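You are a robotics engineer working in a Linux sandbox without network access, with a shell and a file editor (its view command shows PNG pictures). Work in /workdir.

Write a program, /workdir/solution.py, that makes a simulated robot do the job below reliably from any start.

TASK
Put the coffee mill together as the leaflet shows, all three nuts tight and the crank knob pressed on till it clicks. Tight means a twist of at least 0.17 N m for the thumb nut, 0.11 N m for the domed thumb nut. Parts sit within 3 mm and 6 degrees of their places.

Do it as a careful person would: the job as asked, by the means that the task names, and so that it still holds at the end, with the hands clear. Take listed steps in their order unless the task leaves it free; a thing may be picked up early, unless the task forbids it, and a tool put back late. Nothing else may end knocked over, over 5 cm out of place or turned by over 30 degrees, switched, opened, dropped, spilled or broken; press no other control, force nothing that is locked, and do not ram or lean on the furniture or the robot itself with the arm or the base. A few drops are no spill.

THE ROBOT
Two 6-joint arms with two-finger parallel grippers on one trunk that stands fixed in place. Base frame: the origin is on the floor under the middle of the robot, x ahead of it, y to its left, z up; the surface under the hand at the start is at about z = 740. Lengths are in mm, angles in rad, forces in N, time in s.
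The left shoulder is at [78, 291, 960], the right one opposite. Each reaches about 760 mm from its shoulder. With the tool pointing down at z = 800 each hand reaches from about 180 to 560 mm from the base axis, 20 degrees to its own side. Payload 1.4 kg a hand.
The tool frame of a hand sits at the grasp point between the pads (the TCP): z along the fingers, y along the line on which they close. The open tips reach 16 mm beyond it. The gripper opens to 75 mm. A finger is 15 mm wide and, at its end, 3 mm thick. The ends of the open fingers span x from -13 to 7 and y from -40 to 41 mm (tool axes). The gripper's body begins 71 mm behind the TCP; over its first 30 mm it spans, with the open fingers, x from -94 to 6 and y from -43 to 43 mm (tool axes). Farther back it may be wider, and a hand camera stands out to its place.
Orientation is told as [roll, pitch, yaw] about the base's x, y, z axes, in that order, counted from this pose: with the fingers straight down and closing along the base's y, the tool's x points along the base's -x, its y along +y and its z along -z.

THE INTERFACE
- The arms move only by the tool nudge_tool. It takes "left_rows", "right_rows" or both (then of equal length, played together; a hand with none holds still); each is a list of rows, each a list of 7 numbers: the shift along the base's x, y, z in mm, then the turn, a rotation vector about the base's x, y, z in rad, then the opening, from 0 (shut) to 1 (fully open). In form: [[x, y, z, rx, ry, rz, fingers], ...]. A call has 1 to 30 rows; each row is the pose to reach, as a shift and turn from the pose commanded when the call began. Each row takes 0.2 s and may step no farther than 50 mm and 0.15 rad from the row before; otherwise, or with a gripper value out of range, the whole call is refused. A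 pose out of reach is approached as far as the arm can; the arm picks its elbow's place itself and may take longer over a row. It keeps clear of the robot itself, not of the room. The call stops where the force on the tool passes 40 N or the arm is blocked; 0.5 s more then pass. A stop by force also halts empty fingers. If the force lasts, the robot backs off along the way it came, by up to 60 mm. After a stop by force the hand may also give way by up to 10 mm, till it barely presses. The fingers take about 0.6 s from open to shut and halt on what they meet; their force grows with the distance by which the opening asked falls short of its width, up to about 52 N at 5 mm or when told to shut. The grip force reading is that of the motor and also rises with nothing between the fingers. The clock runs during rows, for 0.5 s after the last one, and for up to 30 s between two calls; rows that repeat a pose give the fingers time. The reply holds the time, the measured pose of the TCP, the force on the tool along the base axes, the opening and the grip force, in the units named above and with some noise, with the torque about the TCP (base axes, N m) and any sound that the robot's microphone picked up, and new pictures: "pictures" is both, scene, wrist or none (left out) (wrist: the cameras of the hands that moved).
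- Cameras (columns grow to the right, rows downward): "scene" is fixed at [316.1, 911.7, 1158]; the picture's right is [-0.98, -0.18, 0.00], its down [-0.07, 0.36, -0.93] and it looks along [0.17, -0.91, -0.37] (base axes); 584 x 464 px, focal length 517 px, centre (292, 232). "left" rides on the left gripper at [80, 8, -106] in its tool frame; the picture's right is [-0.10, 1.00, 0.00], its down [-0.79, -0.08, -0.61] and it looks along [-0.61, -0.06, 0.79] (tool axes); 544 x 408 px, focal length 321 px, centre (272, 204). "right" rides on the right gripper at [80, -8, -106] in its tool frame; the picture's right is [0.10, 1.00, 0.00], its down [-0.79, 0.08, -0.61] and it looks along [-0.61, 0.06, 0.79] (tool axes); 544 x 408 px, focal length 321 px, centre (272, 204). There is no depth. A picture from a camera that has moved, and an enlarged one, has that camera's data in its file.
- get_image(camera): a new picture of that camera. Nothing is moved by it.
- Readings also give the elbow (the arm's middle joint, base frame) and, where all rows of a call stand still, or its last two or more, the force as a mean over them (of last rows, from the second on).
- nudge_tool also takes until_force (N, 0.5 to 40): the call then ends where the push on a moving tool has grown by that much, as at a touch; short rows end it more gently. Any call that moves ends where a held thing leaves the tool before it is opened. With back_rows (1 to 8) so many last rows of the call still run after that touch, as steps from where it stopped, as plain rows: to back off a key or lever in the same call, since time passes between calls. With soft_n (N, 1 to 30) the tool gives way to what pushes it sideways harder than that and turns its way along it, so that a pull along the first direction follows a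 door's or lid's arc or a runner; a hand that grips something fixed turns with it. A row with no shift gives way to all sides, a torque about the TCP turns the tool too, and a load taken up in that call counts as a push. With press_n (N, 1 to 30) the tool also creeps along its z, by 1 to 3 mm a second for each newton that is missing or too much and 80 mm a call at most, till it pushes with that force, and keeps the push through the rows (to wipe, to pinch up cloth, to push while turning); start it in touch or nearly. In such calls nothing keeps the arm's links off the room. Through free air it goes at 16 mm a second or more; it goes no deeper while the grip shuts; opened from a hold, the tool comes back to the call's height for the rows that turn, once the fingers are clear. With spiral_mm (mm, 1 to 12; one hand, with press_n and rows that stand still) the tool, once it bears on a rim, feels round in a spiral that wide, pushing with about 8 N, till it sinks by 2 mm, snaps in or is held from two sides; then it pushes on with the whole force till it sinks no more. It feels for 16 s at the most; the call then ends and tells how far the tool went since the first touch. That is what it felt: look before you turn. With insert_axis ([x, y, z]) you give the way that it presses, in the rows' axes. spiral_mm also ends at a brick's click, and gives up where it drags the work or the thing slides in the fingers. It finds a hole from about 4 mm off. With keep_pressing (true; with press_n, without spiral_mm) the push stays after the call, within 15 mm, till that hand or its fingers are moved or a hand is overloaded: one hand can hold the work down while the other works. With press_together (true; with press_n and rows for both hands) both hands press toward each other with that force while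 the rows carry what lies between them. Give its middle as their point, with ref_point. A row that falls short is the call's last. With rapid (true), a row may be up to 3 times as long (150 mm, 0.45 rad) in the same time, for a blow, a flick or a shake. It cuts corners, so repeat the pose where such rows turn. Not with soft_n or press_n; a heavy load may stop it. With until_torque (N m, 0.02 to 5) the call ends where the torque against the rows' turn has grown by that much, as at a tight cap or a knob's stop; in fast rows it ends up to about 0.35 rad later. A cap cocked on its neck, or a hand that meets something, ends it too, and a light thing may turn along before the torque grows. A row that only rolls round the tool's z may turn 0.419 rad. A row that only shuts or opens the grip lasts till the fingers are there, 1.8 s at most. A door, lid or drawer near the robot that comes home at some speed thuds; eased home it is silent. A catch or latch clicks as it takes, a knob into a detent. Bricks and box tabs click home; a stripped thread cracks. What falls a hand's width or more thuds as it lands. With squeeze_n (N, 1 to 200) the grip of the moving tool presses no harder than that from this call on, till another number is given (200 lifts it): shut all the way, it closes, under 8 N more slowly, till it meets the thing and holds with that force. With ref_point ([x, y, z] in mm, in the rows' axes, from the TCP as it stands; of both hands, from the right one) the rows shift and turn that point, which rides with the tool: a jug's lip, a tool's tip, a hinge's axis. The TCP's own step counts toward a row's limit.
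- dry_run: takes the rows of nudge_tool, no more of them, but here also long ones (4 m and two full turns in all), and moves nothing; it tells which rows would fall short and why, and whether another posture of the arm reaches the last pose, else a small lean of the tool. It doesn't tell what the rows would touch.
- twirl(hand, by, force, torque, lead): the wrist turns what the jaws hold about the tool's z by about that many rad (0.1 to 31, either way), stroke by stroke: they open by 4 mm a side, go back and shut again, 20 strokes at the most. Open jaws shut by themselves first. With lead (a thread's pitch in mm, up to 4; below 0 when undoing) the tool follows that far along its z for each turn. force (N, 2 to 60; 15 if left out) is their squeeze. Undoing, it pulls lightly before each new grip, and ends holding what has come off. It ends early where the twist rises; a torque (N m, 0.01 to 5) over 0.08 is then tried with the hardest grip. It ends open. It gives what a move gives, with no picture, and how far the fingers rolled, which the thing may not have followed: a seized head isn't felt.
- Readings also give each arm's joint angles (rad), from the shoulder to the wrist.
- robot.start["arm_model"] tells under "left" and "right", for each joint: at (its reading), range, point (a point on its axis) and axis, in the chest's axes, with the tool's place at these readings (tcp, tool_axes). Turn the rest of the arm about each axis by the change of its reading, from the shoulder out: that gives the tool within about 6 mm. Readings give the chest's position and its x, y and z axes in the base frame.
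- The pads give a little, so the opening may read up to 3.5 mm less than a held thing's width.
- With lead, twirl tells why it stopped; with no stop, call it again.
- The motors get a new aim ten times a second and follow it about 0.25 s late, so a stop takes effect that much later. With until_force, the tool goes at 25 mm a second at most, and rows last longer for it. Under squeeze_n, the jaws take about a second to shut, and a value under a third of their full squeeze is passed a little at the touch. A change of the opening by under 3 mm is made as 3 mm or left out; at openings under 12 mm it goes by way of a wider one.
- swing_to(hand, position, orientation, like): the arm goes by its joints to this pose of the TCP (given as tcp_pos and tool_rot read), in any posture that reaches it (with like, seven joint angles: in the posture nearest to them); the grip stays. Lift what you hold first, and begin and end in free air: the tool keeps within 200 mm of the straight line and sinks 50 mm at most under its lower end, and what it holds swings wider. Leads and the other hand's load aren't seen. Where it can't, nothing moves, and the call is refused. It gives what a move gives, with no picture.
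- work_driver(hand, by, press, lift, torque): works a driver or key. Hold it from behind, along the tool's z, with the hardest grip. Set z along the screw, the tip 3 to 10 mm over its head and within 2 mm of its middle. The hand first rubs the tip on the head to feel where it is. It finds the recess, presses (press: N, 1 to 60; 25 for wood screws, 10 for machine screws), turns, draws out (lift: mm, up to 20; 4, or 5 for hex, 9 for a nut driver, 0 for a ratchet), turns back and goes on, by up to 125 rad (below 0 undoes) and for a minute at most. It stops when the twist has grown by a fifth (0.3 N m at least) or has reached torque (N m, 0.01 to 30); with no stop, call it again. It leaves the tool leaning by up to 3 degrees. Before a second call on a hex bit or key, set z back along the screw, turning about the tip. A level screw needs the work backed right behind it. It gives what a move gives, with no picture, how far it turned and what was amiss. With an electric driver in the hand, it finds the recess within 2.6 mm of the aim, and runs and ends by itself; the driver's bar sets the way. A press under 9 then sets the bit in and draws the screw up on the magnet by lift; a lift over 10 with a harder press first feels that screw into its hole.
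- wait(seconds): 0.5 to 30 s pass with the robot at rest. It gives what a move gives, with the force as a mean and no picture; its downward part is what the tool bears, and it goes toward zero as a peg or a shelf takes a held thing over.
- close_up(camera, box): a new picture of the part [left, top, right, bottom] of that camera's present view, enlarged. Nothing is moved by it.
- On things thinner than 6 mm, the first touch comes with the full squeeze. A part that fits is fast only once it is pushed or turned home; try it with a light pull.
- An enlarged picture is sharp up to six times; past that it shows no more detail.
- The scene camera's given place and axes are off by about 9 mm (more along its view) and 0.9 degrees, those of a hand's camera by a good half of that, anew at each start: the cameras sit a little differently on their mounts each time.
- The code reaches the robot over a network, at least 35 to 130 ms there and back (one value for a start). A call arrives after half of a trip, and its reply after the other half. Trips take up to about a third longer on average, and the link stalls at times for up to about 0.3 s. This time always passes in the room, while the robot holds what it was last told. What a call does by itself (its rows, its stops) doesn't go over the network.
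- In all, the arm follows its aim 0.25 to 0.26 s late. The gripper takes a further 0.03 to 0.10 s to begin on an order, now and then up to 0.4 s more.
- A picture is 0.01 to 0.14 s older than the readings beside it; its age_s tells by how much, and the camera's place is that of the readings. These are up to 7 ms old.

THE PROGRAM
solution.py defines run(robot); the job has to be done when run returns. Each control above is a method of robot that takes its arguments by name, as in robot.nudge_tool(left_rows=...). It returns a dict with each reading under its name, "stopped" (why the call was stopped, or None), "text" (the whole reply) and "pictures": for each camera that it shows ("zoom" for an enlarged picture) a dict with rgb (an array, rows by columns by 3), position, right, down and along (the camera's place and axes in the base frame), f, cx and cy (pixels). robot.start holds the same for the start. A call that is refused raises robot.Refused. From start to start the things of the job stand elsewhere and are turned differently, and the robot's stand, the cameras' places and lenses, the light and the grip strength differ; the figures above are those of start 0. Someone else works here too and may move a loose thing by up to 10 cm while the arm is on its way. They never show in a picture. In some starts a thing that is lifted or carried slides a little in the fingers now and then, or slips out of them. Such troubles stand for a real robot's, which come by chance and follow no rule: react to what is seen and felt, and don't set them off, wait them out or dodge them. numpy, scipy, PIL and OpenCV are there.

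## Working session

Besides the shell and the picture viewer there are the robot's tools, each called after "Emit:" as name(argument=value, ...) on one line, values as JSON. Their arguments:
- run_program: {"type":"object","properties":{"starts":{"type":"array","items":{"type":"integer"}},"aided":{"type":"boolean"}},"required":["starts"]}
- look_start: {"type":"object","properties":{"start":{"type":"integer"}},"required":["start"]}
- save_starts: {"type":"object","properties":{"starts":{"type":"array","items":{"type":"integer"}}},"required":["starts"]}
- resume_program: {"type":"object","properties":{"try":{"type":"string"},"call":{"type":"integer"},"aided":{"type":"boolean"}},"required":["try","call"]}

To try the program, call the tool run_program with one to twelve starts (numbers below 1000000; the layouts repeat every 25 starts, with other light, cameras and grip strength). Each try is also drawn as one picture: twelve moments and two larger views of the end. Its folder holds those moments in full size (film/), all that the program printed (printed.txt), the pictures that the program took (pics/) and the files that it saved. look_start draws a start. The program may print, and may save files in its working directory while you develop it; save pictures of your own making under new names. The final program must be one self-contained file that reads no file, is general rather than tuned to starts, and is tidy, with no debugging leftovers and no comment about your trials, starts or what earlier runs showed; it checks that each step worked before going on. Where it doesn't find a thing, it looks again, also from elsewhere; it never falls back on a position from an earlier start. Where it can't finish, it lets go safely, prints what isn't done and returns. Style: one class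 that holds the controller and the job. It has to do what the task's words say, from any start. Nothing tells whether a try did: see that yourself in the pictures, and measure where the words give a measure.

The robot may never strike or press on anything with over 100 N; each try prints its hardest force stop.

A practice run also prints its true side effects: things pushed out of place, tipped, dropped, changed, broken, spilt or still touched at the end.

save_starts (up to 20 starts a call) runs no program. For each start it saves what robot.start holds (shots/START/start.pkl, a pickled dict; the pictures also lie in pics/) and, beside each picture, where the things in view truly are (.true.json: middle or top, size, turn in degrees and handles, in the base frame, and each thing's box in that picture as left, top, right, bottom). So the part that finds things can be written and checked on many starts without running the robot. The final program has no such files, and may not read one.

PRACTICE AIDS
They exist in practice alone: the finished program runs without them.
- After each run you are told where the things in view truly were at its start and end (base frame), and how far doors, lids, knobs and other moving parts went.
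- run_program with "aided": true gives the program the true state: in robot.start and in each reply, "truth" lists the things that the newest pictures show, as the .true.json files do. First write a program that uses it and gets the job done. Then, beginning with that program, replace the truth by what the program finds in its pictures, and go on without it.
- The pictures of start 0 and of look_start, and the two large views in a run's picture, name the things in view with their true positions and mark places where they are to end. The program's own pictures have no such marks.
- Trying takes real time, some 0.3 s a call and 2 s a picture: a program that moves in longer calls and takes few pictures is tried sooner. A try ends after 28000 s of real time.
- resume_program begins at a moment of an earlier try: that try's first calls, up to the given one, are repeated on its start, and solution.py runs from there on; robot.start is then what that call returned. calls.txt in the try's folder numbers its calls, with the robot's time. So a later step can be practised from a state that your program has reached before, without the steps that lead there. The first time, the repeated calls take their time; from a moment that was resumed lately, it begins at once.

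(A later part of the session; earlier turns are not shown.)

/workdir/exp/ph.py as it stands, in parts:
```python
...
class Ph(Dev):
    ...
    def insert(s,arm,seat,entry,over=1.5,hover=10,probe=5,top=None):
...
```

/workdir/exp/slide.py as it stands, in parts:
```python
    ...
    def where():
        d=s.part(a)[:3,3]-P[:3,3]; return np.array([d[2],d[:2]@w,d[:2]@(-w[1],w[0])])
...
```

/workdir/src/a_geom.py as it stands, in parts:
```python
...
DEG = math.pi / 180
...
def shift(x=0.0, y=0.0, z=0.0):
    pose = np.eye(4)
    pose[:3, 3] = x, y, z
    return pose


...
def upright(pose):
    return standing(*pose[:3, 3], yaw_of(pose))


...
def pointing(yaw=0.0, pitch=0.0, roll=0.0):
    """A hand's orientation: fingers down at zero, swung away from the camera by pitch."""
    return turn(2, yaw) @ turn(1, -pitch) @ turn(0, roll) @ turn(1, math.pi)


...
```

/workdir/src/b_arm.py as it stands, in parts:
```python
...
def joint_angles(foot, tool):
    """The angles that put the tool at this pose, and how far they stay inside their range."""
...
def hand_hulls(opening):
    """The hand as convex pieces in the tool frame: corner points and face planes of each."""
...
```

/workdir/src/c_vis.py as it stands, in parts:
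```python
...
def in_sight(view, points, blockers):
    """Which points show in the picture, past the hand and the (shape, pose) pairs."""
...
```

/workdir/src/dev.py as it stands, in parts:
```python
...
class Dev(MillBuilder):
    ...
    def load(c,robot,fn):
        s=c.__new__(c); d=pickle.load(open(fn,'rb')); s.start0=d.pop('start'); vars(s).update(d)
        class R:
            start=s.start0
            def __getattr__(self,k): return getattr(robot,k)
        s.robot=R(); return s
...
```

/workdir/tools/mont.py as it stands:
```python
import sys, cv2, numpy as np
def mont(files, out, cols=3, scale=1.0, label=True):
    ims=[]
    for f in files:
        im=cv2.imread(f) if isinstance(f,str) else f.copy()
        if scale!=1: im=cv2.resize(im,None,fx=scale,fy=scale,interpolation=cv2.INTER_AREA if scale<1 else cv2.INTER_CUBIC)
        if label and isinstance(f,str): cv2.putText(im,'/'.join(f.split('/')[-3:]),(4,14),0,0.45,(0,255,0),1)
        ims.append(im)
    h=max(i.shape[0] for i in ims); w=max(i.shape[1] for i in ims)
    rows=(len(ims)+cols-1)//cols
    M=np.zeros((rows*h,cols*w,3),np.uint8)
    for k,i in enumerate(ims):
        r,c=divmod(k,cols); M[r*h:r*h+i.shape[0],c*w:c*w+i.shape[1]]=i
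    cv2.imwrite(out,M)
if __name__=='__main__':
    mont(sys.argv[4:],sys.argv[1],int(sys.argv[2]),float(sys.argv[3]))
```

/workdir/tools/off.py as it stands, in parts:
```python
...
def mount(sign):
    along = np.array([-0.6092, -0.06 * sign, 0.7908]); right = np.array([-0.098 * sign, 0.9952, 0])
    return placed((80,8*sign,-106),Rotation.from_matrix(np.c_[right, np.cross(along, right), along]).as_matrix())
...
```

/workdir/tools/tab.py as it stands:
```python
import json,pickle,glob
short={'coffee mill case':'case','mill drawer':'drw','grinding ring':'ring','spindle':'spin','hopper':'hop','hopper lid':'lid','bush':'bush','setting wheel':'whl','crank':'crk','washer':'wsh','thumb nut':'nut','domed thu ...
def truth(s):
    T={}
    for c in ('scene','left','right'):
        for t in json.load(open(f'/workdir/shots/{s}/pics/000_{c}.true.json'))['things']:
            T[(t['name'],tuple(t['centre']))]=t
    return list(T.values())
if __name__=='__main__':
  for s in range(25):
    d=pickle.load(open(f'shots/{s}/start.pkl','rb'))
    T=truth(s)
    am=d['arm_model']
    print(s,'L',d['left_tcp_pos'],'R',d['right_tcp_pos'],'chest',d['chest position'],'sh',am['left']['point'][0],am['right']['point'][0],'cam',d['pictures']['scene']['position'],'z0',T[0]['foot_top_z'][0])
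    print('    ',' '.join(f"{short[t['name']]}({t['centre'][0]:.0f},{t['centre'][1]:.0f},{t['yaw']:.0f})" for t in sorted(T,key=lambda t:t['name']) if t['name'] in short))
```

```bash
cd /workdir; ls runs | tail -4; for d in $(ls -d runs/037*); do echo == $d; grep -v '^$' $d/printed.txt | grep -v 'at grasp' | cut -c1-230; done
```

```text
037_start31
037_start32
037_start33
037_start34
== runs/037_start31
the right hand cannot reach its goal
the right hand cannot reach its goal
the right hand cannot reach its goal
cal done 33.4 33.490044355392456
(np.float64(12.433167105949853), 2, 180, 0)
[11] locate case (423.8,49.1,740.8 yaw -99.1 tilt 0.3,-0.3) moved [-0.7   2.49  0.84] 0.91 387
[13] at (381.0,54.6,837.7 yaw -99.1 tilt 0.2,-0.1) op 60.1 F [0.6, 1.2, 1.7] T [0.01, 0.09, -0.05] lag [ -6.  13.  20. -17.  12.   7.]
[14] gripped (380.4,56.0,835.4 yaw -98.9 tilt -0.2,-0.7) op 42.5 F [-3.9, 4.2, 2.2] T [-0.32, -0.31, -0.09] lag [-3. 14.  8. -6. -1.  0.]
[15] lift 15 (377.9,56.5,840.0 yaw -98.8 tilt 0.7,-0.7) op 42.5 F [-2.1, 0.7, -8.8] T [-0.06, 0.06, 0.05] lag [  6. -43. -15.  11.   0.  -7.]
   (419.9,49.6,744.7 yaw -99.0 tilt 0.9,0.0) [([421.0, 46.0, 796.0], -99.0, 1, [740.0, 852.0])]
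[16] lift 30 (372.3,60.9,851.0 yaw -99.2 tilt 2.5,-2.3) op 42.5 F [0.1, 0.5, -10.9] T [0.01, 0.25, 0.03] lag [ -6. -59. -20.   4.  25.  -6.]
   (411.2,56.5,754.4 yaw -99.4 tilt 2.7,-1.6) [([413.0, 51.0, 805.0], -100.0, 4, [744.0, 866.0])]
[17] lift 50 (376.3,60.1,873.0 yaw -98.6 tilt 2.1,-2.0) op 42.5 F [0.7, -2.0, -9.1] T [0.01, 0.21, -0.01] lag [  3. -30. -14.   1.  26.   7.]
   (415.9,55.6,776.7 yaw -98.8 tilt 2.3,-1.3) [([417.0, 52.0, 827.0], -99.0, 4, [767.0, 887.0])]
[18] turned (383.5,26.0,886.1 yaw -64.3 tilt 0.6,-0.6) op 42.1 F [-10.5, 8.4, -9.1] T [-0.17, 0.31, -0.08] lag [ 12.   2.  19. -10.  15.  -2.]
   (422.5,44.8,791.3 yaw -64.5 tilt 0.4,0.1) [([425.0, 43.0, 843.0], -64.0, 1, [787.0, 899.0])]
[19] down 10 (383.8,26.9,848.3 yaw -64.3 tilt 0.3,-0.5) op 42.1 F [0.3, -0.4, -2.6] T [-0.1, 0.41, 0.05] lag [ 13.  12.  36. -26.  13. -18.]
   (423.3,45.6,753.6 yaw -64.5 tilt 0.1,0.2) [([424.0, 44.0, 805.0], -64.0, 1, [749.0, 861.0])]
[20] down 0 (383.5,27.3,839.0 yaw -64.3 tilt 0.3,-0.5) op 42.1 F [-1.7, -1.0, -0.8] T [-0.19, 0.05, -0.01] lag [ 12.  16.  33. -27.  13. -17.]
   (423.1,46.0,744.3 yaw -64.5 tilt 0.1,0.2) [([424.0, 44.0, 796.0], -64.0, 1, [740.0, 852.0])]
[21] down -10 (385.9,27.2,836.4 yaw -64.3 tilt -0.4,-0.5) op 42.5 F [3.6, -4.5, 2.7] T [-0.44, -0.11, -0.02] lag [ 12.  27.  43. -38.   4. -17.]
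   (426.7,45.9,742.2 yaw -64.5 tilt -0.7,0.2) [([427.0, 44.0, 794.0], -64.0, 0, [740.0, 849.0])]
[22] down -20 (385.4,27.8,835.7 yaw -64.3 tilt -0.6,-0.4) op 42.5 F [3.2, -3.3, 6.6] T [-0.05, 0.28, 0.04] lag [ 13.  47.  46. -58. -19. -18.]
   (426.5,46.4,741.6 yaw -64.5 tilt -0.9,0.3) [([427.0, 45.0, 794.0], -64.0, 0, [740.0, 848.0])]
   [([427.0, 45.0, 794.0], -64.0, 0, [740.0, 848.0])]
[27] locate ring (362.0,-99.7,738.9 yaw -122.5 tilt 0.5,0.3) moved [-1.71 -1.02 -1.11] 0.94 512
   truth [([364.0, -97.0, 752.0], -122.0, 0, [740.0, 764.0])]
[36] inhand ring [-0.22  0.25 -1.42  0.1   0.73 -0.02] origin [ 4.75 -0.02 29.  ] 0.94 640
CARRIED ring 43.2 43.2 [([362.0, -100.0, 790.0], -122.0, 1, [777.0, 802.0])]
skip nut
[41] locate nut2 (450.4,-69.8,739.1 yaw 133.5 tilt 0.0,-0.2) moved [-1.46  0.72 -0.92] 0.93 238
   truth [([251.0, -290.0, 752.0], -105.0, 0, [740.0, 764.0]), ([452.0, -69.0, 752.0], 134.0, 0, [740.0, 764.0])]
[50] inhand nut2 [ 1.47 -0.84 -1.97  0.13  1.93 -0.06] origin [12.49 -0.1  26.99] 0.99 297
CARRIED nut2 20.9 20.9 [([251.0, -290.0, 752.0], -105.0, 0, [740.0, 764.0]), ([453.0, -74.0, 790.0], 134.0, 1, [778.0, 802.0])]
[56] locate lid (350.2,196.1,739.8 yaw -172.3 tilt 0.6,-0.2) moved [ 0.38  2.18 -0.2 ] 0.86 385
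   truth [([350.0, 195.0, 751.0], -172.0, 0, [740.0, 762.0])]
[65] inhand lid [ 1.   -0.13  0.31  0.09  0.59 -0.02] origin [ 6.03  0.15 29.24] 0.9 376
CARRIED lid 20.9 20.9 [([346.0, 199.0, 788.0], -171.0, 1, [776.0, 800.0])]
[71] locate bush (286.8,-37.9,740.5 yaw -95.8 tilt 0.0,0.0) moved [6.58 7.92 0.51] 0.0 216
   truth [([269.0, -128.0, 745.0], -83.0, 0, [740.0, 750.0])]
MISSED bush 0.0
[78] locate wheel (548.2,-72.1,739.6 yaw 52.0 tilt -0.2,-0.0) moved [-0.82  0.67 -0.39] 0.88 267
   truth [([549.0, -71.0, 744.0], 52.0, 0, [740.0, 748.0])]
[87] inhand wheel [ 1.81 -1.09 -1.5   0.26 -0.31 -0.12] origin [ 8.9  -0.11 19.1 ] 0.93 427
CARRIED wheel 34.6 34.6 [([545.0, -73.0, 779.0], 52.0, 1, [775.0, 784.0])]
skip dome
skip knob
[93] locate crank (268.8,263.2,739.4 yaw -107.8 tilt -0.4,0.1) moved [ 1.39  0.51 -0.55] 0.97 350
   truth [([255.0, 224.0, 750.0], -108.0, 0, [740.0, 761.0])]
[102] inhand crank [ 1.78  0.28 -1.09  0.45 -0.65  0.46] origin [ 3.87 -0.1  17.79] 0.96 356
CARRIED crank 20.9 20.9 [([252.0, 224.0, 788.0], -108.0, 0, [778.0, 799.0])]
done 237.13830709457397
== runs/037_start32
the right hand cannot reach its goal
the right hand cannot reach its goal
the right hand cannot reach its goal
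the right hand cannot reach its goal
the left hand cannot reach its goal
the left hand cannot reach its goal
cal done 20.7 20.303410291671753
(np.float64(11.176068266498172), 1, 0, 20)
[8] locate case (508.4,60.7,739.3 yaw -101.9 tilt -0.3,0.2) moved [-0.58 -0.35 -0.71] 0.91 410
[10] at (515.1,102.0,839.6 yaw -11.9 tilt -19.1,4.3) op 60.0 F [0.2, -0.7, 2.6] T [0.04, 0.06, 0.07] lag [  7.  19.  18. -15.  -2.  -9.]
[11] gripped (515.2,103.7,839.2 yaw -12.0 tilt -19.2,4.0) op 42.0 F [-1.7, -0.8, 4.4] T [0.18, 0.11, 0.01] lag [  6.  19.  16. -14.  -8.  -6.]
[12] lift 15 (511.0,105.6,842.6 yaw -12.0 tilt -18.1,3.5) op 42.0 F [-3.1, 1.1, -8.5] T [-0.02, -0.19, 0.03] lag [  7. -43. -16.  10. -10.  -9.]
   (502.2,63.4,742.5 yaw -101.9 tilt 1.1,-0.5) [([505.0, 57.0, 795.0], -102.0, 1, [740.0, 850.0])]
[13] lift 30 (503.3,109.2,853.5 yaw -12.0 tilt -16.1,2.5) op 42.0 F [-4.6, 2.7, -9.2] T [0.14, -0.12, -0.01] lag [  7. -52. -23.  -3. -16.  -8.]
   (490.8,68.9,752.9 yaw -101.8 tilt 3.3,-1.6) [([496.0, 63.0, 805.0], -102.0, 3, [746.0, 864.0])]
[14] lift 50 (512.0,106.1,879.9 yaw -12.0 tilt -17.4,2.8) op 42.0 F [4.8, -2.7, -6.7] T [0.18, -0.03, 0.02] lag [  7. -61.  -0. -10. -20.  -5.]
   (502.0,65.3,779.3 yaw -101.8 tilt 1.9,-1.3) [([505.0, 60.0, 831.0], -102.0, 2, [774.0, 888.0])]
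[15] turned (483.5,103.8,867.2 yaw 21.3 tilt -15.1,-10.5) op 42.0 F [8.5, -3.6, -6.4] T [0.1, 0.03, -0.09] lag [ -3. -55.  38. -27.  -0.   8.]
   (496.1,70.0,764.3 yaw -67.9 tilt 3.3,-3.3) [([500.0, 61.0, 815.0], -69.0, 5, [754.0, 876.0])]
[16] down 10 (483.6,102.3,846.7 yaw 22.1 tilt -16.8,-8.7) op 42.0 F [10.5, -7.3, -6.0] T [0.29, 0.15, -0.08] lag [ 11. -36.  15. -38. -16.   4.]
   (499.8,65.0,745.6 yaw -67.5 tilt 1.4,-1.2) [([503.0, 58.0, 797.0], -68.0, 2, [740.0, 854.0])]
[17] down 0 (483.6,103.3,842.4 yaw 22.4 tilt -16.8,-8.1) op 42.0 F [5.4, -2.9, 0.0] T [-0.1, -0.03, -0.03] lag [  5.  27.  14. -45.  -5.  -7.]
   (500.0,64.9,741.7 yaw -67.4 tilt 1.3,-0.5) [([503.0, 59.0, 795.0], -68.0, 1, [740.0, 850.0])]
[18] down -10 (486.1,102.2,840.3 yaw 22.4 tilt -17.7,-7.7) op 42.0 F [7.0, -2.6, 4.3] T [-0.12, 0.26, 0.08] lag [ -8.  42.  18. -46.  12.  -6.]
   (504.1,63.0,740.2 yaw -67.5 tilt 0.4,-0.1) [([506.0, 57.0, 794.0], -68.0, 0, [740.0, 848.0])]
[19] down -20 (485.8,102.1,839.7 yaw 22.4 tilt -17.9,-7.7) op 42.0 F [3.8, 0.1, 5.4] T [-0.25, 0.2, -0.07] lag [ -6.  58.  28. -70.   8.   8.]
   (504.1,63.1,739.6 yaw -67.5 tilt 0.2,-0.2) [([506.0, 57.0, 794.0], -68.0, 0, [740.0, 848.0])]
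   [([506.0, 57.0, 794.0], -68.0, 0, [740.0, 848.0])]
skip ring
skip nut
[24] locate nut2 (480.4,-88.3,739.2 yaw 9.3 tilt 0.1,-0.0) moved [ 0.79 -3.79 -0.85] 0.9 207
   truth [([258.0, -157.0, 752.0], 174.0, 0, [740.0, 764.0]), ([479.0, -88.0, 752.0], 8.0, 0, [740.0, 764.0])]
[33] inhand nut2 [ 0.39 -0.78 -0.86  0.25  0.91 -0.12] origin [10.49 -0.23 28.8 ] 0.97 260
CARRIED nut2 20.7 20.7 [([258.0, -157.0, 752.0], 174.0, 0, [740.0, 764.0]), ([481.0, -92.0, 789.0], 8.0, 0, [777.0, 802.0])]
[39] locate lid (345.2,258.5,739.6 yaw -142.8 tilt 0.5,-0.2) moved [-1.25  0.93 -0.44] 0.86 438
   truth [([351.0, 254.0, 751.0], -144.0, 0, [740.0, 762.0])]
[48] inhand lid [ 0.92  1.05  0.38  0.07  0.39 -0.02] origin [ 5.26  0.   28.68] 0.9 374
CARRIED lid 21.1 21.1 [([349.0, 256.0, 792.0], -144.0, 1, [780.0, 803.0])]
[54] locate bush (394.4,-45.5,739.6 yaw -122.1 tilt 0.1,0.1) moved [ 1.82 -3.31 -0.39] 0.99 213
   truth [([393.0, -46.0, 745.0], -121.0, 0, [740.0, 750.0])]
[63] inhand bush [-2.42 -1.82 -0.15  0.95 -0.19 -0.22] origin [ 0.33 -0.23 20.29] 0.95 251
CARRIED bush 16.7 16.7 [([397.0, -51.0, 785.0], -121.0, 1, [780.0, 790.0])]
[69] locate wheel (378.0,10.8,739.1 yaw 178.8 tilt -0.0,0.3) moved [-0.81  0.45 -0.86] 0.9 232
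   truth [([380.0, 7.0, 744.0], 180.0, 0, [740.0, 748.0])]
[78] inhand wheel [ 1.42  0.52 -0.32  0.28 -0.49 -0.13] origin [ 6.55 -0.04 19.11] 0.95 366
CARRIED wheel 34.8 34.8 [([377.0, 9.0, 782.0], -180.0, 0, [778.0, 786.0])]
[83] locate dome (383.1,137.0,739.2 yaw -135.2 tilt 0.1,0.2) moved [-5.3   1.85 -0.77] 0.91 250
   truth [([387.0, 133.0, 751.0], -134.0, 0, [740.0, 763.0])]
[92] inhand dome [ 1.81  0.8  -1.03 -0.12  0.71  0.06] origin [ 7.1   0.02 18.69] 0.92 265
CARRIED dome 23.0 23.0 [([384.0, 133.0, 790.0], -134.0, 1, [779.0, 802.0])]
[98] locate knob (393.4,-109.7,740.8 yaw -3.5 tilt -0.1,-0.1) moved [-3.69 -0.86  0.82] 0.7 108
   truth [([397.0, -112.0, 757.0], -3.0, 0, [740.0, 773.0])]
[107] inhand knob [ 0.4  -1.36  0.27  2.01  3.77 -0.46] origin [ 5.58 -0.97 31.13] 0.84 175
CARRIED knob 28.9 28.9 [([394.0, -114.0, 797.0], -1.0, 2, [780.0, 815.0])]
[113] locate crank (251.6,309.7,740.0 yaw -85.6 tilt 0.2,-0.2) moved [-6.46  4.16 -0.03] 0.89 423
   truth [([261.0, 264.0, 750.0], -86.0, 0, [740.0, 761.0])]
[122] inhand crank [ 0.88 -0.2   0.74  0.21 -0.06 -0.29] origin [ 3.02 -0.19 20.65] 0.86 479
CARRIED crank 20.7 20.7 [([258.0, 264.0, 789.0], -86.0, 0, [779.0, 800.0])]
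done 269.4523992538452
== runs/037_start33
the right hand cannot reach its goal
the right hand cannot reach its goal
the right hand cannot reach its goal
the right hand cannot reach its goal
the left hand cannot reach its goal
cal done 26.6 26.38910961151123
(np.float64(12.057024437107886), 1, 0, 10)
[9] locate case (465.2,74.4,740.0 yaw -94.7 tilt -0.1,-0.1) moved [-1.27 -1.08  0.04] 0.93 455
[11] at (466.9,118.2,839.9 yaw -4.7 tilt -10.1,0.9) op 60.1 F [-0.8, -1.0, 3.3] T [0.06, 0.02, 0.07] lag [ 6. 23. 10. -9. -7. -6.]
[12] gripped (466.9,118.7,839.4 yaw -4.7 tilt -10.1,0.8) op 42.0 F [-0.7, -1.0, 4.0] T [0.22, 0.05, 0.06] lag [ 5. 23.  8. -8. -8. -5.]
[13] lift 15 (459.7,121.9,845.7 yaw -4.7 tilt -8.3,0.0) op 42.0 F [-6.2, 2.8, -9.0] T [0.15, -0.1, 0.06] lag [  5. -42. -15.   8.  -8.  -5.]
   (454.8,79.1,745.8 yaw -94.7 tilt 1.8,-0.8) [([471.0, 85.0, 798.0], -94.0, 2, [740.0, 855.0])]
[14] lift 30 (464.0,120.9,858.4 yaw -5.0 tilt -8.8,0.2) op 42.0 F [-2.3, 0.1, -9.0] T [0.26, -0.06, 0.02] lag [  3. -51. -18.  11. -13.  -6.]
   (459.8,77.8,758.6 yaw -95.0 tilt 1.3,-0.7) [([475.0, 84.0, 810.0], -94.0, 2, [753.0, 867.0])]
[15] lift 50 (464.2,119.7,875.9 yaw -4.5 tilt -8.5,0.1) op 42.0 F [-1.5, 2.5, -9.9] T [0.17, -0.06, -0.02] lag [ -6. -60. -16.   9. -14.   4.]
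   (459.9,76.7,776.0 yaw -94.5 tilt 1.7,-0.7) [([475.0, 82.0, 827.0], -94.0, 2, [769.0, 884.0])]
[16] turned (438.9,116.0,872.1 yaw 29.2 tilt -7.0,-7.9) op 42.0 F [11.3, -4.8, -6.8] T [0.14, 0.13, -0.05] lag [  0. -49.  23.  -4. -20.   5.]
   (459.2,83.5,770.2 yaw -60.5 tilt 1.9,-2.9) [([473.0, 87.0, 821.0], -60.0, 4, [762.0, 880.0])]
[17] down 10 (438.8,116.1,846.5 yaw 29.5 tilt -8.3,-6.8) op 42.0 F [10.6, -5.7, -5.3] T [0.27, 0.13, 0.03] lag [ 10. -36.  15. -27. -32.  -8.]
   (461.5,81.8,745.8 yaw -60.4 tilt 0.6,-1.8) [([474.0, 86.0, 797.0], -59.0, 2, [740.0, 853.0])]
[18] down 0 (437.1,116.7,842.1 yaw 29.5 tilt -7.8,-5.9) op 42.0 F [6.0, -2.4, 1.1] T [-0.24, -0.12, 0.03] lag [  3.  22.  15. -40. -12.  -1.]
   (458.8,80.7,741.8 yaw -60.4 tilt 1.1,-0.9) [([474.0, 87.0, 795.0], -59.0, 1, [740.0, 850.0])]
[19] down -10 (438.5,115.8,840.0 yaw 29.7 tilt -8.2,-5.6) op 42.0 F [6.5, 0.3, 4.6] T [-0.26, 0.14, -0.09] lag [-13.  36.  26. -56. -11.  10.]
   (461.0,79.4,740.0 yaw -60.3 tilt 0.6,-0.6) [([475.0, 85.0, 794.0], -59.0, 0, [740.0, 848.0])]
[20] down -20 (438.4,115.8,839.5 yaw 29.7 tilt -8.6,-5.4) op 42.0 F [4.9, 0.1, 8.6] T [0.04, 0.31, 0.02] lag [-10.  56.  31. -74. -15.   9.]
   (461.7,79.1,739.7 yaw -60.2 tilt 0.3,-0.4) [([475.0, 85.0, 794.0], -59.0, 0, [740.0, 848.0])]
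   [([475.0, 84.0, 794.0], -59.0, 0, [740.0, 848.0])]
[25] locate ring (400.7,-54.2,740.0 yaw -160.5 tilt 0.6,0.6) moved [ 0.65 -1.48 -0.01] 0.94 471
   truth [([416.0, -49.0, 752.0], -160.0, 0, [740.0, 764.0])]
   [30] nudge_tool stopped in row 6 (right hand): the held thing left the tool; the commanded pose is now the measured one ['stopped in row 6 (right hand): the held thing left the tool; the commanded pose is now the measured one']
LOST ring None (401.9,-54.1,851.1 yaw -160.5 tilt -0.5,-0.2) 0.0 [([418.0, -43.0, 752.0], -167.0, 0, [740.0, 764.0])]
    [([418.0, -43.0, 752.0], -167.0, 0, [740.0, 764.0])]
[37] locate nut (546.1,187.8,738.1 yaw -33.6 tilt -0.2,0.3) moved [-1.31  0.36 -1.88] 0.91 237
   truth [([559.0, 193.0, 752.0], -34.0, 0, [740.0, 764.0]), ([633.0, 14.0, 752.0], 1.0, 0, [740.0, 764.0])]
[46] inhand nut [-0.03  2.03 -0.72  1.16  1.45 -0.54] origin [11.95 -0.2  28.81] 1.0 296
CARRIED nut 21.0 21.0 [([559.0, 194.0, 789.0], -33.0, 2, [777.0, 801.0]), ([633.0, 14.0, 752.0], 1.0, 0, [740.0, 764.0])]
skip nut2
[51] locate lid (388.8,296.6,740.6 yaw -177.6 tilt 0.4,-0.3) moved [-1.17 -1.01  0.58] 0.91 446
   truth [([400.0, 300.0, 751.0], -177.0, 0, [740.0, 762.0])]
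[60] inhand lid [ 1.47  1.24  1.22 -0.38  0.58  0.09] origin [ 6.78  0.41 29.72] 0.94 449
CARRIED lid 21.0 21.0 [([398.0, 301.0, 789.0], -177.0, 1, [778.0, 801.0])]
skip bush
[66] locate wheel (290.6,-79.9,740.6 yaw 10.0 tilt -0.3,0.1) moved [-15.42  -5.86   0.64] 0.95 272
   truth [([306.0, -74.0, 744.0], 10.0, 0, [740.0, 748.0])]
[75] inhand wheel [-0.46  0.42 -0.69  0.17 -0.54 -0.04] origin [ 2.62  0.1  18.99] 0.93 318
CARRIED wheel 34.9 34.9 [([305.0, -77.0, 783.0], 10.0, 0, [779.0, 787.0])]
skip dome
[81] locate knob (321.5,206.2,741.9 yaw 159.4 tilt -0.3,-0.1) moved [-2.45  1.07  1.86] 0.83 127
   truth [([336.0, 206.0, 757.0], 160.0, 0, [740.0, 773.0])]
[90] inhand knob [ 1.05  1.98  0.73 -0.64 -1.25  0.14] origin [ 6.34  0.37 31.16] 0.85 194
CARRIED knob 28.6 28.6 [([335.0, 209.0, 796.0], 160.0, 1, [779.0, 813.0])]
[95] locate crank (292.7,341.2,738.8 yaw -102.1 tilt -0.1,0.4) moved [-11.21  -0.65  -1.23] 0.91 344
   truth [([296.0, 301.0, 750.0], -101.0, 0, [740.0, 761.0])]
[104] inhand crank [ 0.16  0.2  -0.95  0.34  0.01 -0.29] origin [ 2.27 -0.05 18.66] 0.94 365
CARRIED crank 20.8 20.8 [([292.0, 301.0, 790.0], -100.0, 0, [779.0, 801.0])]
done 238.39033031463623
== runs/037_start34
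the right hand cannot reach its goal
the right hand cannot reach its goal
the right hand cannot reach its goal
the right hand cannot reach its goal
cal done 30.1 28.806068181991577
(np.float64(12.099116094617848), 1, 0, 10)
[10] locate case (477.7,123.1,740.4 yaw -90.6 tilt -0.3,0.3) moved [-0.69 -1.48  0.37] 0.91 505
[12] at (476.5,166.5,839.7 yaw -0.8 tilt -10.2,0.2) op 59.8 F [1.1, -0.6, 2.2] T [0.07, 0.04, -0.07] lag [  7.  22.  10.  -8. -10.   9.]
[13] gripped (476.5,167.3,839.2 yaw -0.6 tilt -10.1,0.0) op 42.2 F [-3.5, -0.8, 3.3] T [0.4, 0.01, -0.07] lag [  6.  20.  11. -10. -12.   8.]
[14] lift 15 (470.0,170.2,844.9 yaw -0.6 tilt -8.6,-0.8) op 42.2 F [-6.6, 1.2, -8.6] T [0.16, -0.11, 0.06] lag [  7. -40. -15.   9. -13.  -9.]
   (468.5,127.5,745.5 yaw -90.5 tilt 1.6,-0.8) [([472.0, 127.0, 797.0], -91.0, 2, [740.0, 855.0])]
[15] lift 30 (473.4,169.0,858.9 yaw -0.6 tilt -8.6,-0.8) op 42.2 F [-4.2, 0.2, -9.0] T [0.18, -0.06, -0.03] lag [  7. -55. -13.   6. -18.  -9.]
   (471.9,126.3,759.5 yaw -90.5 tilt 1.6,-0.8) [([476.0, 127.0, 811.0], -91.0, 2, [754.0, 868.0])]
[16] lift 50 (474.1,169.4,873.1 yaw -0.6 tilt -8.2,-0.9) op 42.2 F [-1.7, -0.3, -10.6] T [0.23, -0.1, 0.06] lag [  5. -68. -14.   9. -17. -10.]
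   (471.9,126.9,773.6 yaw -90.4 tilt 2.0,-0.9) [([476.0, 127.0, 825.0], -91.0, 2, [767.0, 883.0])]
[17] turned (446.6,163.7,873.8 yaw 33.2 tilt -6.1,-8.0) op 42.2 F [6.1, -2.1, -7.2] T [0.14, 0.06, -0.04] lag [ -5. -45.  13.  -4. -14.   8.]
   (468.2,132.0,772.6 yaw -56.4 tilt 2.4,-2.4) [([472.0, 131.0, 824.0], -57.0, 4, [764.0, 883.0])]
[18] down 10 (446.8,163.8,846.6 yaw 33.5 tilt -7.6,-7.5) op 42.2 F [0.9, -0.9, -3.0] T [0.31, 0.19, -0.05] lag [  9.  15.   5. -25. -32.   6.]
   (471.2,131.2,746.3 yaw -56.2 tilt 0.9,-1.8) [([474.0, 130.0, 799.0], -57.0, 2, [742.0, 855.0])]
[19] down 0 (447.5,163.7,842.3 yaw 33.8 tilt -7.6,-7.1) op 41.8 F [3.4, -1.0, 2.0] T [0.17, 0.13, -0.04] lag [  6.  23.  16. -41. -26.   5.]
   (472.1,130.5,742.3 yaw -56.0 tilt 0.8,-1.4) [([475.0, 129.0, 794.0], -56.0, 0, [740.0, 848.0])]
[20] down -10 (447.5,163.7,841.8 yaw 33.8 tilt -7.6,-7.0) op 41.8 F [6.3, -3.6, 6.6] T [0.4, 0.31, 0.08] lag [  6.  38.  32. -70. -25.  -8.]
   (472.3,130.4,741.9 yaw -56.0 tilt 0.7,-1.3) [([475.0, 129.0, 794.0], -56.0, 0, [740.0, 848.0])]
[21] down -20 (447.7,163.6,841.6 yaw 33.8 tilt -8.0,-6.9) op 42.2 F [5.7, 0.0, 11.1] T [0.13, 0.36, 0.17] lag [ -8.  58.  40. -91. -26.  -7.]
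   (473.0,130.1,741.9 yaw -56.0 tilt 0.4,-1.2) [([475.0, 129.0, 794.0], -56.0, 0, [740.0, 848.0])]
   [([475.0, 128.0, 794.0], -56.0, 0, [740.0, 848.0])]
[25] locate ring (388.3,4.0,739.0 yaw -173.7 tilt 0.3,-0.4) moved [-0.71  2.14 -0.98] 0.96 448
   truth [([390.0, 2.0, 752.0], -173.0, 0, [740.0, 764.0])]
[34] inhand ring [ 0.98  0.98  0.13 -0.04  0.89  0.01] origin [ 7.04 -0.13 30.79] 0.94 585
CARRIED ring 42.8 42.8 [([389.0, 6.0, 788.0], -173.0, 1, [776.0, 801.0])]
skip nut
skip nut2
[39] locate lid (361.2,282.1,740.7 yaw -108.4 tilt 0.3,-0.2) moved [-0.59  1.75  0.66] 0.89 436
   truth [([366.0, 281.0, 751.0], -109.0, 0, [740.0, 762.0])]
[48] inhand lid [ 0.98  0.26  0.72 -0.16  0.42  0.04] origin [ 4.86  0.05 28.37] 0.94 448
CARRIED lid 21.1 21.1 [([362.0, 282.0, 788.0], -110.0, 1, [777.0, 800.0])]
[54] locate bush (316.7,-75.5,739.8 yaw 144.5 tilt 0.1,-0.3) moved [-3.29 -0.05 -0.18] 0.99 254
   truth [([321.0, -74.0, 745.0], 145.0, 0, [740.0, 750.0])]
[63] inhand bush [ 1.32  0.2  -1.01 -0.82 -0.47  0.19] origin [ 4.13  0.04 18.93] 0.96 284
CARRIED bush 16.7 16.7 [([319.0, -75.0, 785.0], 145.0, 0, [780.0, 790.0])]
[68] locate wheel (389.9,-87.2,739.6 yaw -99.7 tilt 0.2,-0.1) moved [-4.78  0.81 -0.36] 0.88 252
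   truth [([395.0, -88.0, 744.0], -99.0, 0, [740.0, 748.0])]
[77] inhand wheel [ 0.23 -0.44 -0.64 -0.65 -0.27  0.15] origin [ 3.05 -0.01 18.61] 0.95 310
CARRIED wheel 34.7 34.7 [([393.0, -87.0, 783.0], -99.0, 1, [779.0, 788.0])]
skip dome
skip knob
[83] locate crank (459.8,325.3,738.7 yaw 95.5 tilt -0.4,-0.2) moved [ 0.18  1.4  -1.3 ] 0.95 330
   truth [([461.0, 365.0, 750.0], 95.0, 0, [740.0, 761.0])]
[92] inhand crank [ 0.65 -0.34 -1.1  -1.48  1.12  1.46] origin [ 2.12 -0.08 18.82] 0.94 349
CARRIED crank 20.7 20.7 [([458.0, 366.0, 788.0], 94.0, 1, [777.0, 799.0])]
done 207.03046131134033
```

```bash
cd /workdir
python3 tools/mont.py viz/m.png 4 0.72 shots/{0,3,7,9,13,17}/pics/000_{left,right}.png; python3 -c "
import json;print(json.load(open('/workdir/shots/3/pics/000_right.true.json'))['things'][:3])
import sys;sys.path.insert(0,'/workdir/tools')
from tab import truth
for s in (3,6,15):
  print([(t['name'][:12],t['centre'],t['size'],t['yaw']) for t in truth(s) if 'bamboo' in t['name'] or 'block' in t['name'] or 'spindle' in t['name']])
"
```

```text
[{'name': 'coffee mill case', 'centre': [530.0, 188.0, 794.0], 'size': [146.0, 146.0, 108.0], 'yaw': 26.0, 'tilt': 0, 'foot_top_z': [740.0, 848.0]}, {'name': 'mill drawer', 'centre': [338.0, 198.0, 763.0], 'size': [70.0, 124.0, 46.0], 'yaw': -102.0, 'tilt': 0, 'foot_top_z': [740.0, 786.0]}, {'name': 'grinding ring', 'centre': [610.0, 7.0, 752.0], 'size': [44.0, 44.0, 24.0], 'yaw': 34.0, 'tilt': 0, 'foot_top_z': [740.0, 764.0], 'box': [490, 294, 509, 313]}]
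[('spindle', [516.0, -33.0, 813.0], [27.0, 27.0, 130.0], -114.0), ('bamboo rail', [315.0, -405.0, 751.0], [194.0, 24.0, 22.0], -90.0), ('bamboo rail', [373.0, -405.0, 751.0], [194.0, 24.0, 22.0], -90.0)]
[('spindle', [481.0, -217.0, 813.0], [27.0, 27.0, 130.0], -74.0), ('bamboo peg', [315.0, -305.0, 790.0], [12.0, 12.0, 90.0], -90.0), ('bamboo peg', [357.0, -305.0, 790.0], [12.0, 12.0, 90.0], -90.0)]
[('spindle', [540.0, -4.0, 813.0], [27.0, 27.0, 130.0], -69.0), ('bamboo peg', [315.0, -105.0, 790.0], [12.0, 12.0, 90.0], -90.0), ('bamboo peg', [315.0, -149.0, 790.0], [12.0, 12.0, 90.0], -90.0)]
```

View /workdir/viz/m.png

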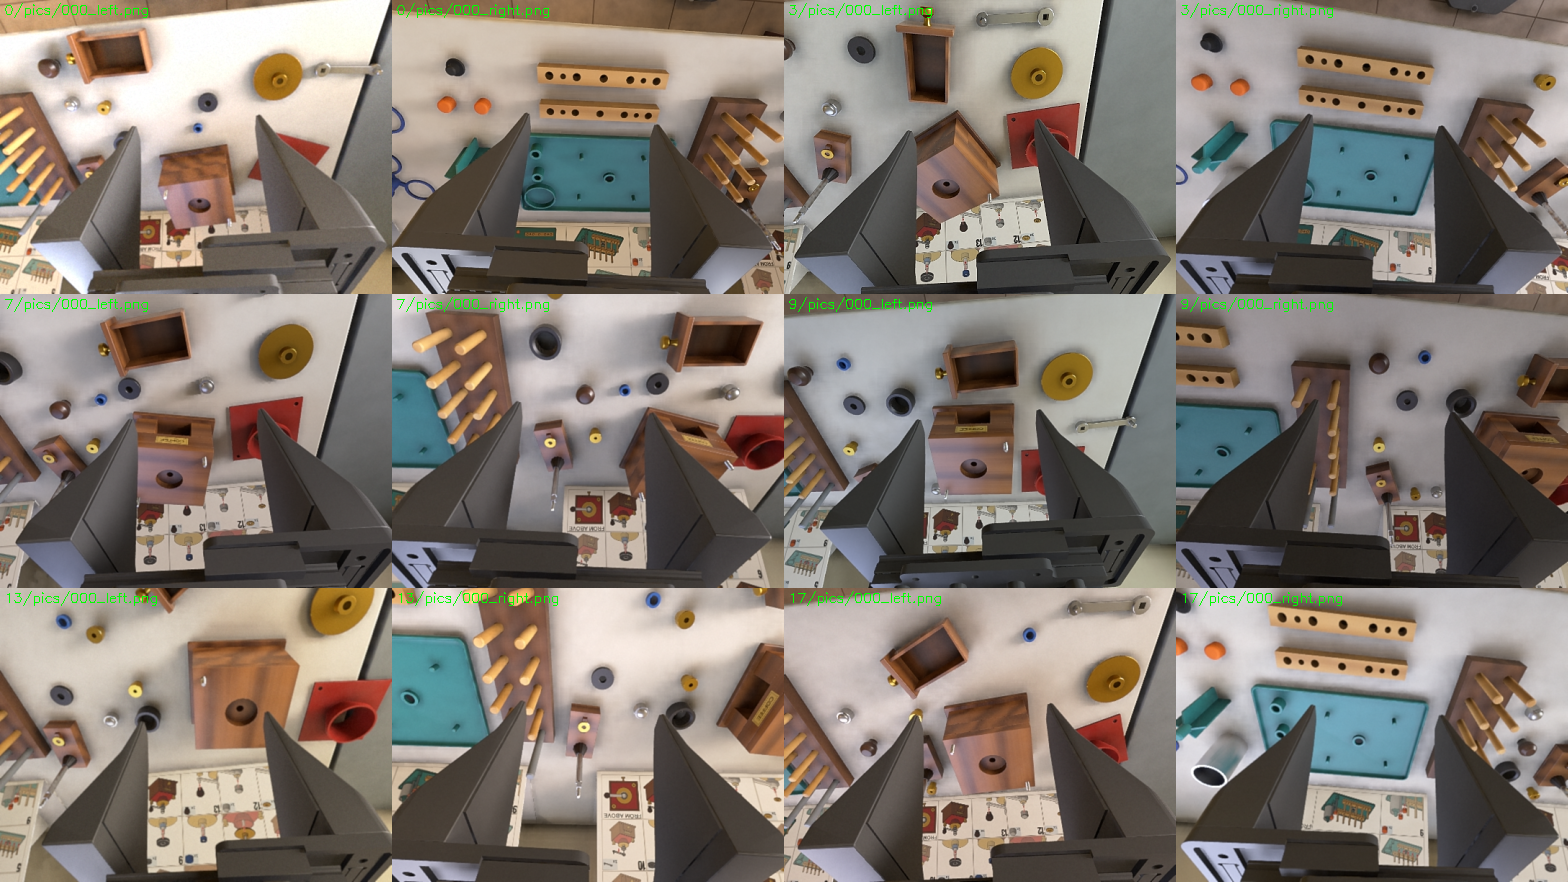

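```bash
cd /workdir; cat > tools/cover.py <<'EOF'
from off import *
rng=np.random.default_rng(0)
X,Y=np.meshgrid(np.arange(190,741,25),np.arange(-320,531,25)); P=np.c_[X.ravel(),Y.ravel(),np.full(X.size,750.)]
pic=dict(rgb=np.zeros((408,544,3),np.uint8),f=321,cx=272,cy=204)
def pose(sign,az,r,z,yaw,p): return shift(60+r*math.cos(az*DEG),300*sign+r*math.sin(az*DEG),z)@pointing((az+yaw)*DEG,p*DEG)
def cover(sign,q,op):
    H=pose(sign,*q); foot=shift(60,300*sign,960)
    if joint_angles(foot,H)[1]<.12: return None
    cam=H@mount(sign)
    if np.hypot(cam[0,3]-60,cam[1,3]-300*sign)<170: return None
    v=Record(f=321,centre=np.array([272,204]),size=np.array([544,408]),camera=cam,tool=H,hulls=hand_hulls(op)[:-1])
    ok=np.ones(len(P),bool)
    for d in ((20,0,0),(-20,0,0),(0,20,0),(0,-20,0)): ok&=in_sight(v,P+d,[])
    D=np.linalg.norm(P-cam[:3,3],axis=1); return ok*np.clip(420/D,0,1)**2
for op in (0,75):
    C={1:[],-1:[]}
    for sign in (1,-1):
        for az in (range(-60,31,15) if sign>0 else range(0,61,15)):
            for r in (260,320,380):
                for yaw in (-90,-60,-30,0,30,60,90):
                    for p in (0,15,30):
                        c=cover(sign,(az,r,990,yaw,p),op)
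                        if c is not None: C[sign].append(((az,r,990,yaw,p),c))
    W={1:np.where(P[:,1]>-100,1,.2),-1:np.where(P[:,1]<250,1,.2)}
    cur={s:[C[s][i] for i in rng.integers(len(C[s]),size=5)] for s in C}
    def val(cur):
        a={s:sum(c for _,c in cur[s]) for s in cur}; div=0
        for s in cur:
            q=np.array([k for k,_ in cur[s]],float); div+=np.linalg.slogdet(np.cov((q[:,[0,3,4]]/[30,60,15]).T)+.05*np.eye(3))[1]
        return np.log(a[1]+a[-1]+.1).mean()+.4*sum((W[s]*np.log(a[s]+.3)).mean() for s in a)+.08*div
    for it in range(3):
        for s in cur:
            for i in range(5):
                def f(c): cur[s][i]=c; return val(cur)
                cur[s][i]=max(C[s],key=f)
    print(op,val(cur),{s:sorted(k for k,_ in cur[s]) for s in cur})
    n=sum((c>0)*1 for s in cur for _,c in cur[s]).reshape(X.shape)
    for row in n.T[::-2]: print(''.join(map(str,np.minimum(row[::-1],9))))
EOF
cd tools; python3 cover.py
```

```text
0 1.5043194454274365 {1: [(-60, 260, 990, 60, 30), (-30, 320, 990, -30, 0), (-15, 320, 990, 90, 0), (30, 260, 990, -60, 30), (30, 320, 990, -90, 0)], -1: [(0, 320, 990, 60, 15), (0, 320, 990, 60, 30), (30, 320, 990, -90, 0), (45, 320, 990, 90, 0), (60, 320, 990, -60, 30)]}
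34444555555544333443344565666666654
44455555555554334444445667666666665
24555555555544434544345677766666664
33345555555544555433447776666666654
33345666666666665444566666666666544
33334456665566665555566555666665443
33344545666667767776665666666654432
23333344556677777777665566666554421
33444445777788788877777766754431111
33355555555665556666666555454332222
44445555555544444555555544433322222
44443455555444444455434444443343332
75 1.414133857890248 {1: [(-60, 260, 990, 60, 30), (-60, 320, 990, 60, 0), (15, 260, 990, 90, 0), (30, 260, 990, -60, 30), (30, 320, 990, -90, 15)], -1: [(0, 320, 990, 60, 30), (0, 320, 990, 60, 30), (15, 320, 990, -90, 0), (30, 320, 990, 90, 0), (60, 320, 990, -30, 30)]}
55565665445445554442344666444222422
45566665564444555455544455444344442
44566666665444566655555554445555453
45555766655546666777666665667666632
25566677656666666766668777677666432
33434444567777777888888877677664444
33244554555555555788888887555534443
12223345455555546677777775544444422
22224555677777665666676666553232222
44444455445666655666555555553222211
33333445544566666555555444422223111
32233334433455444444423332332221211
```

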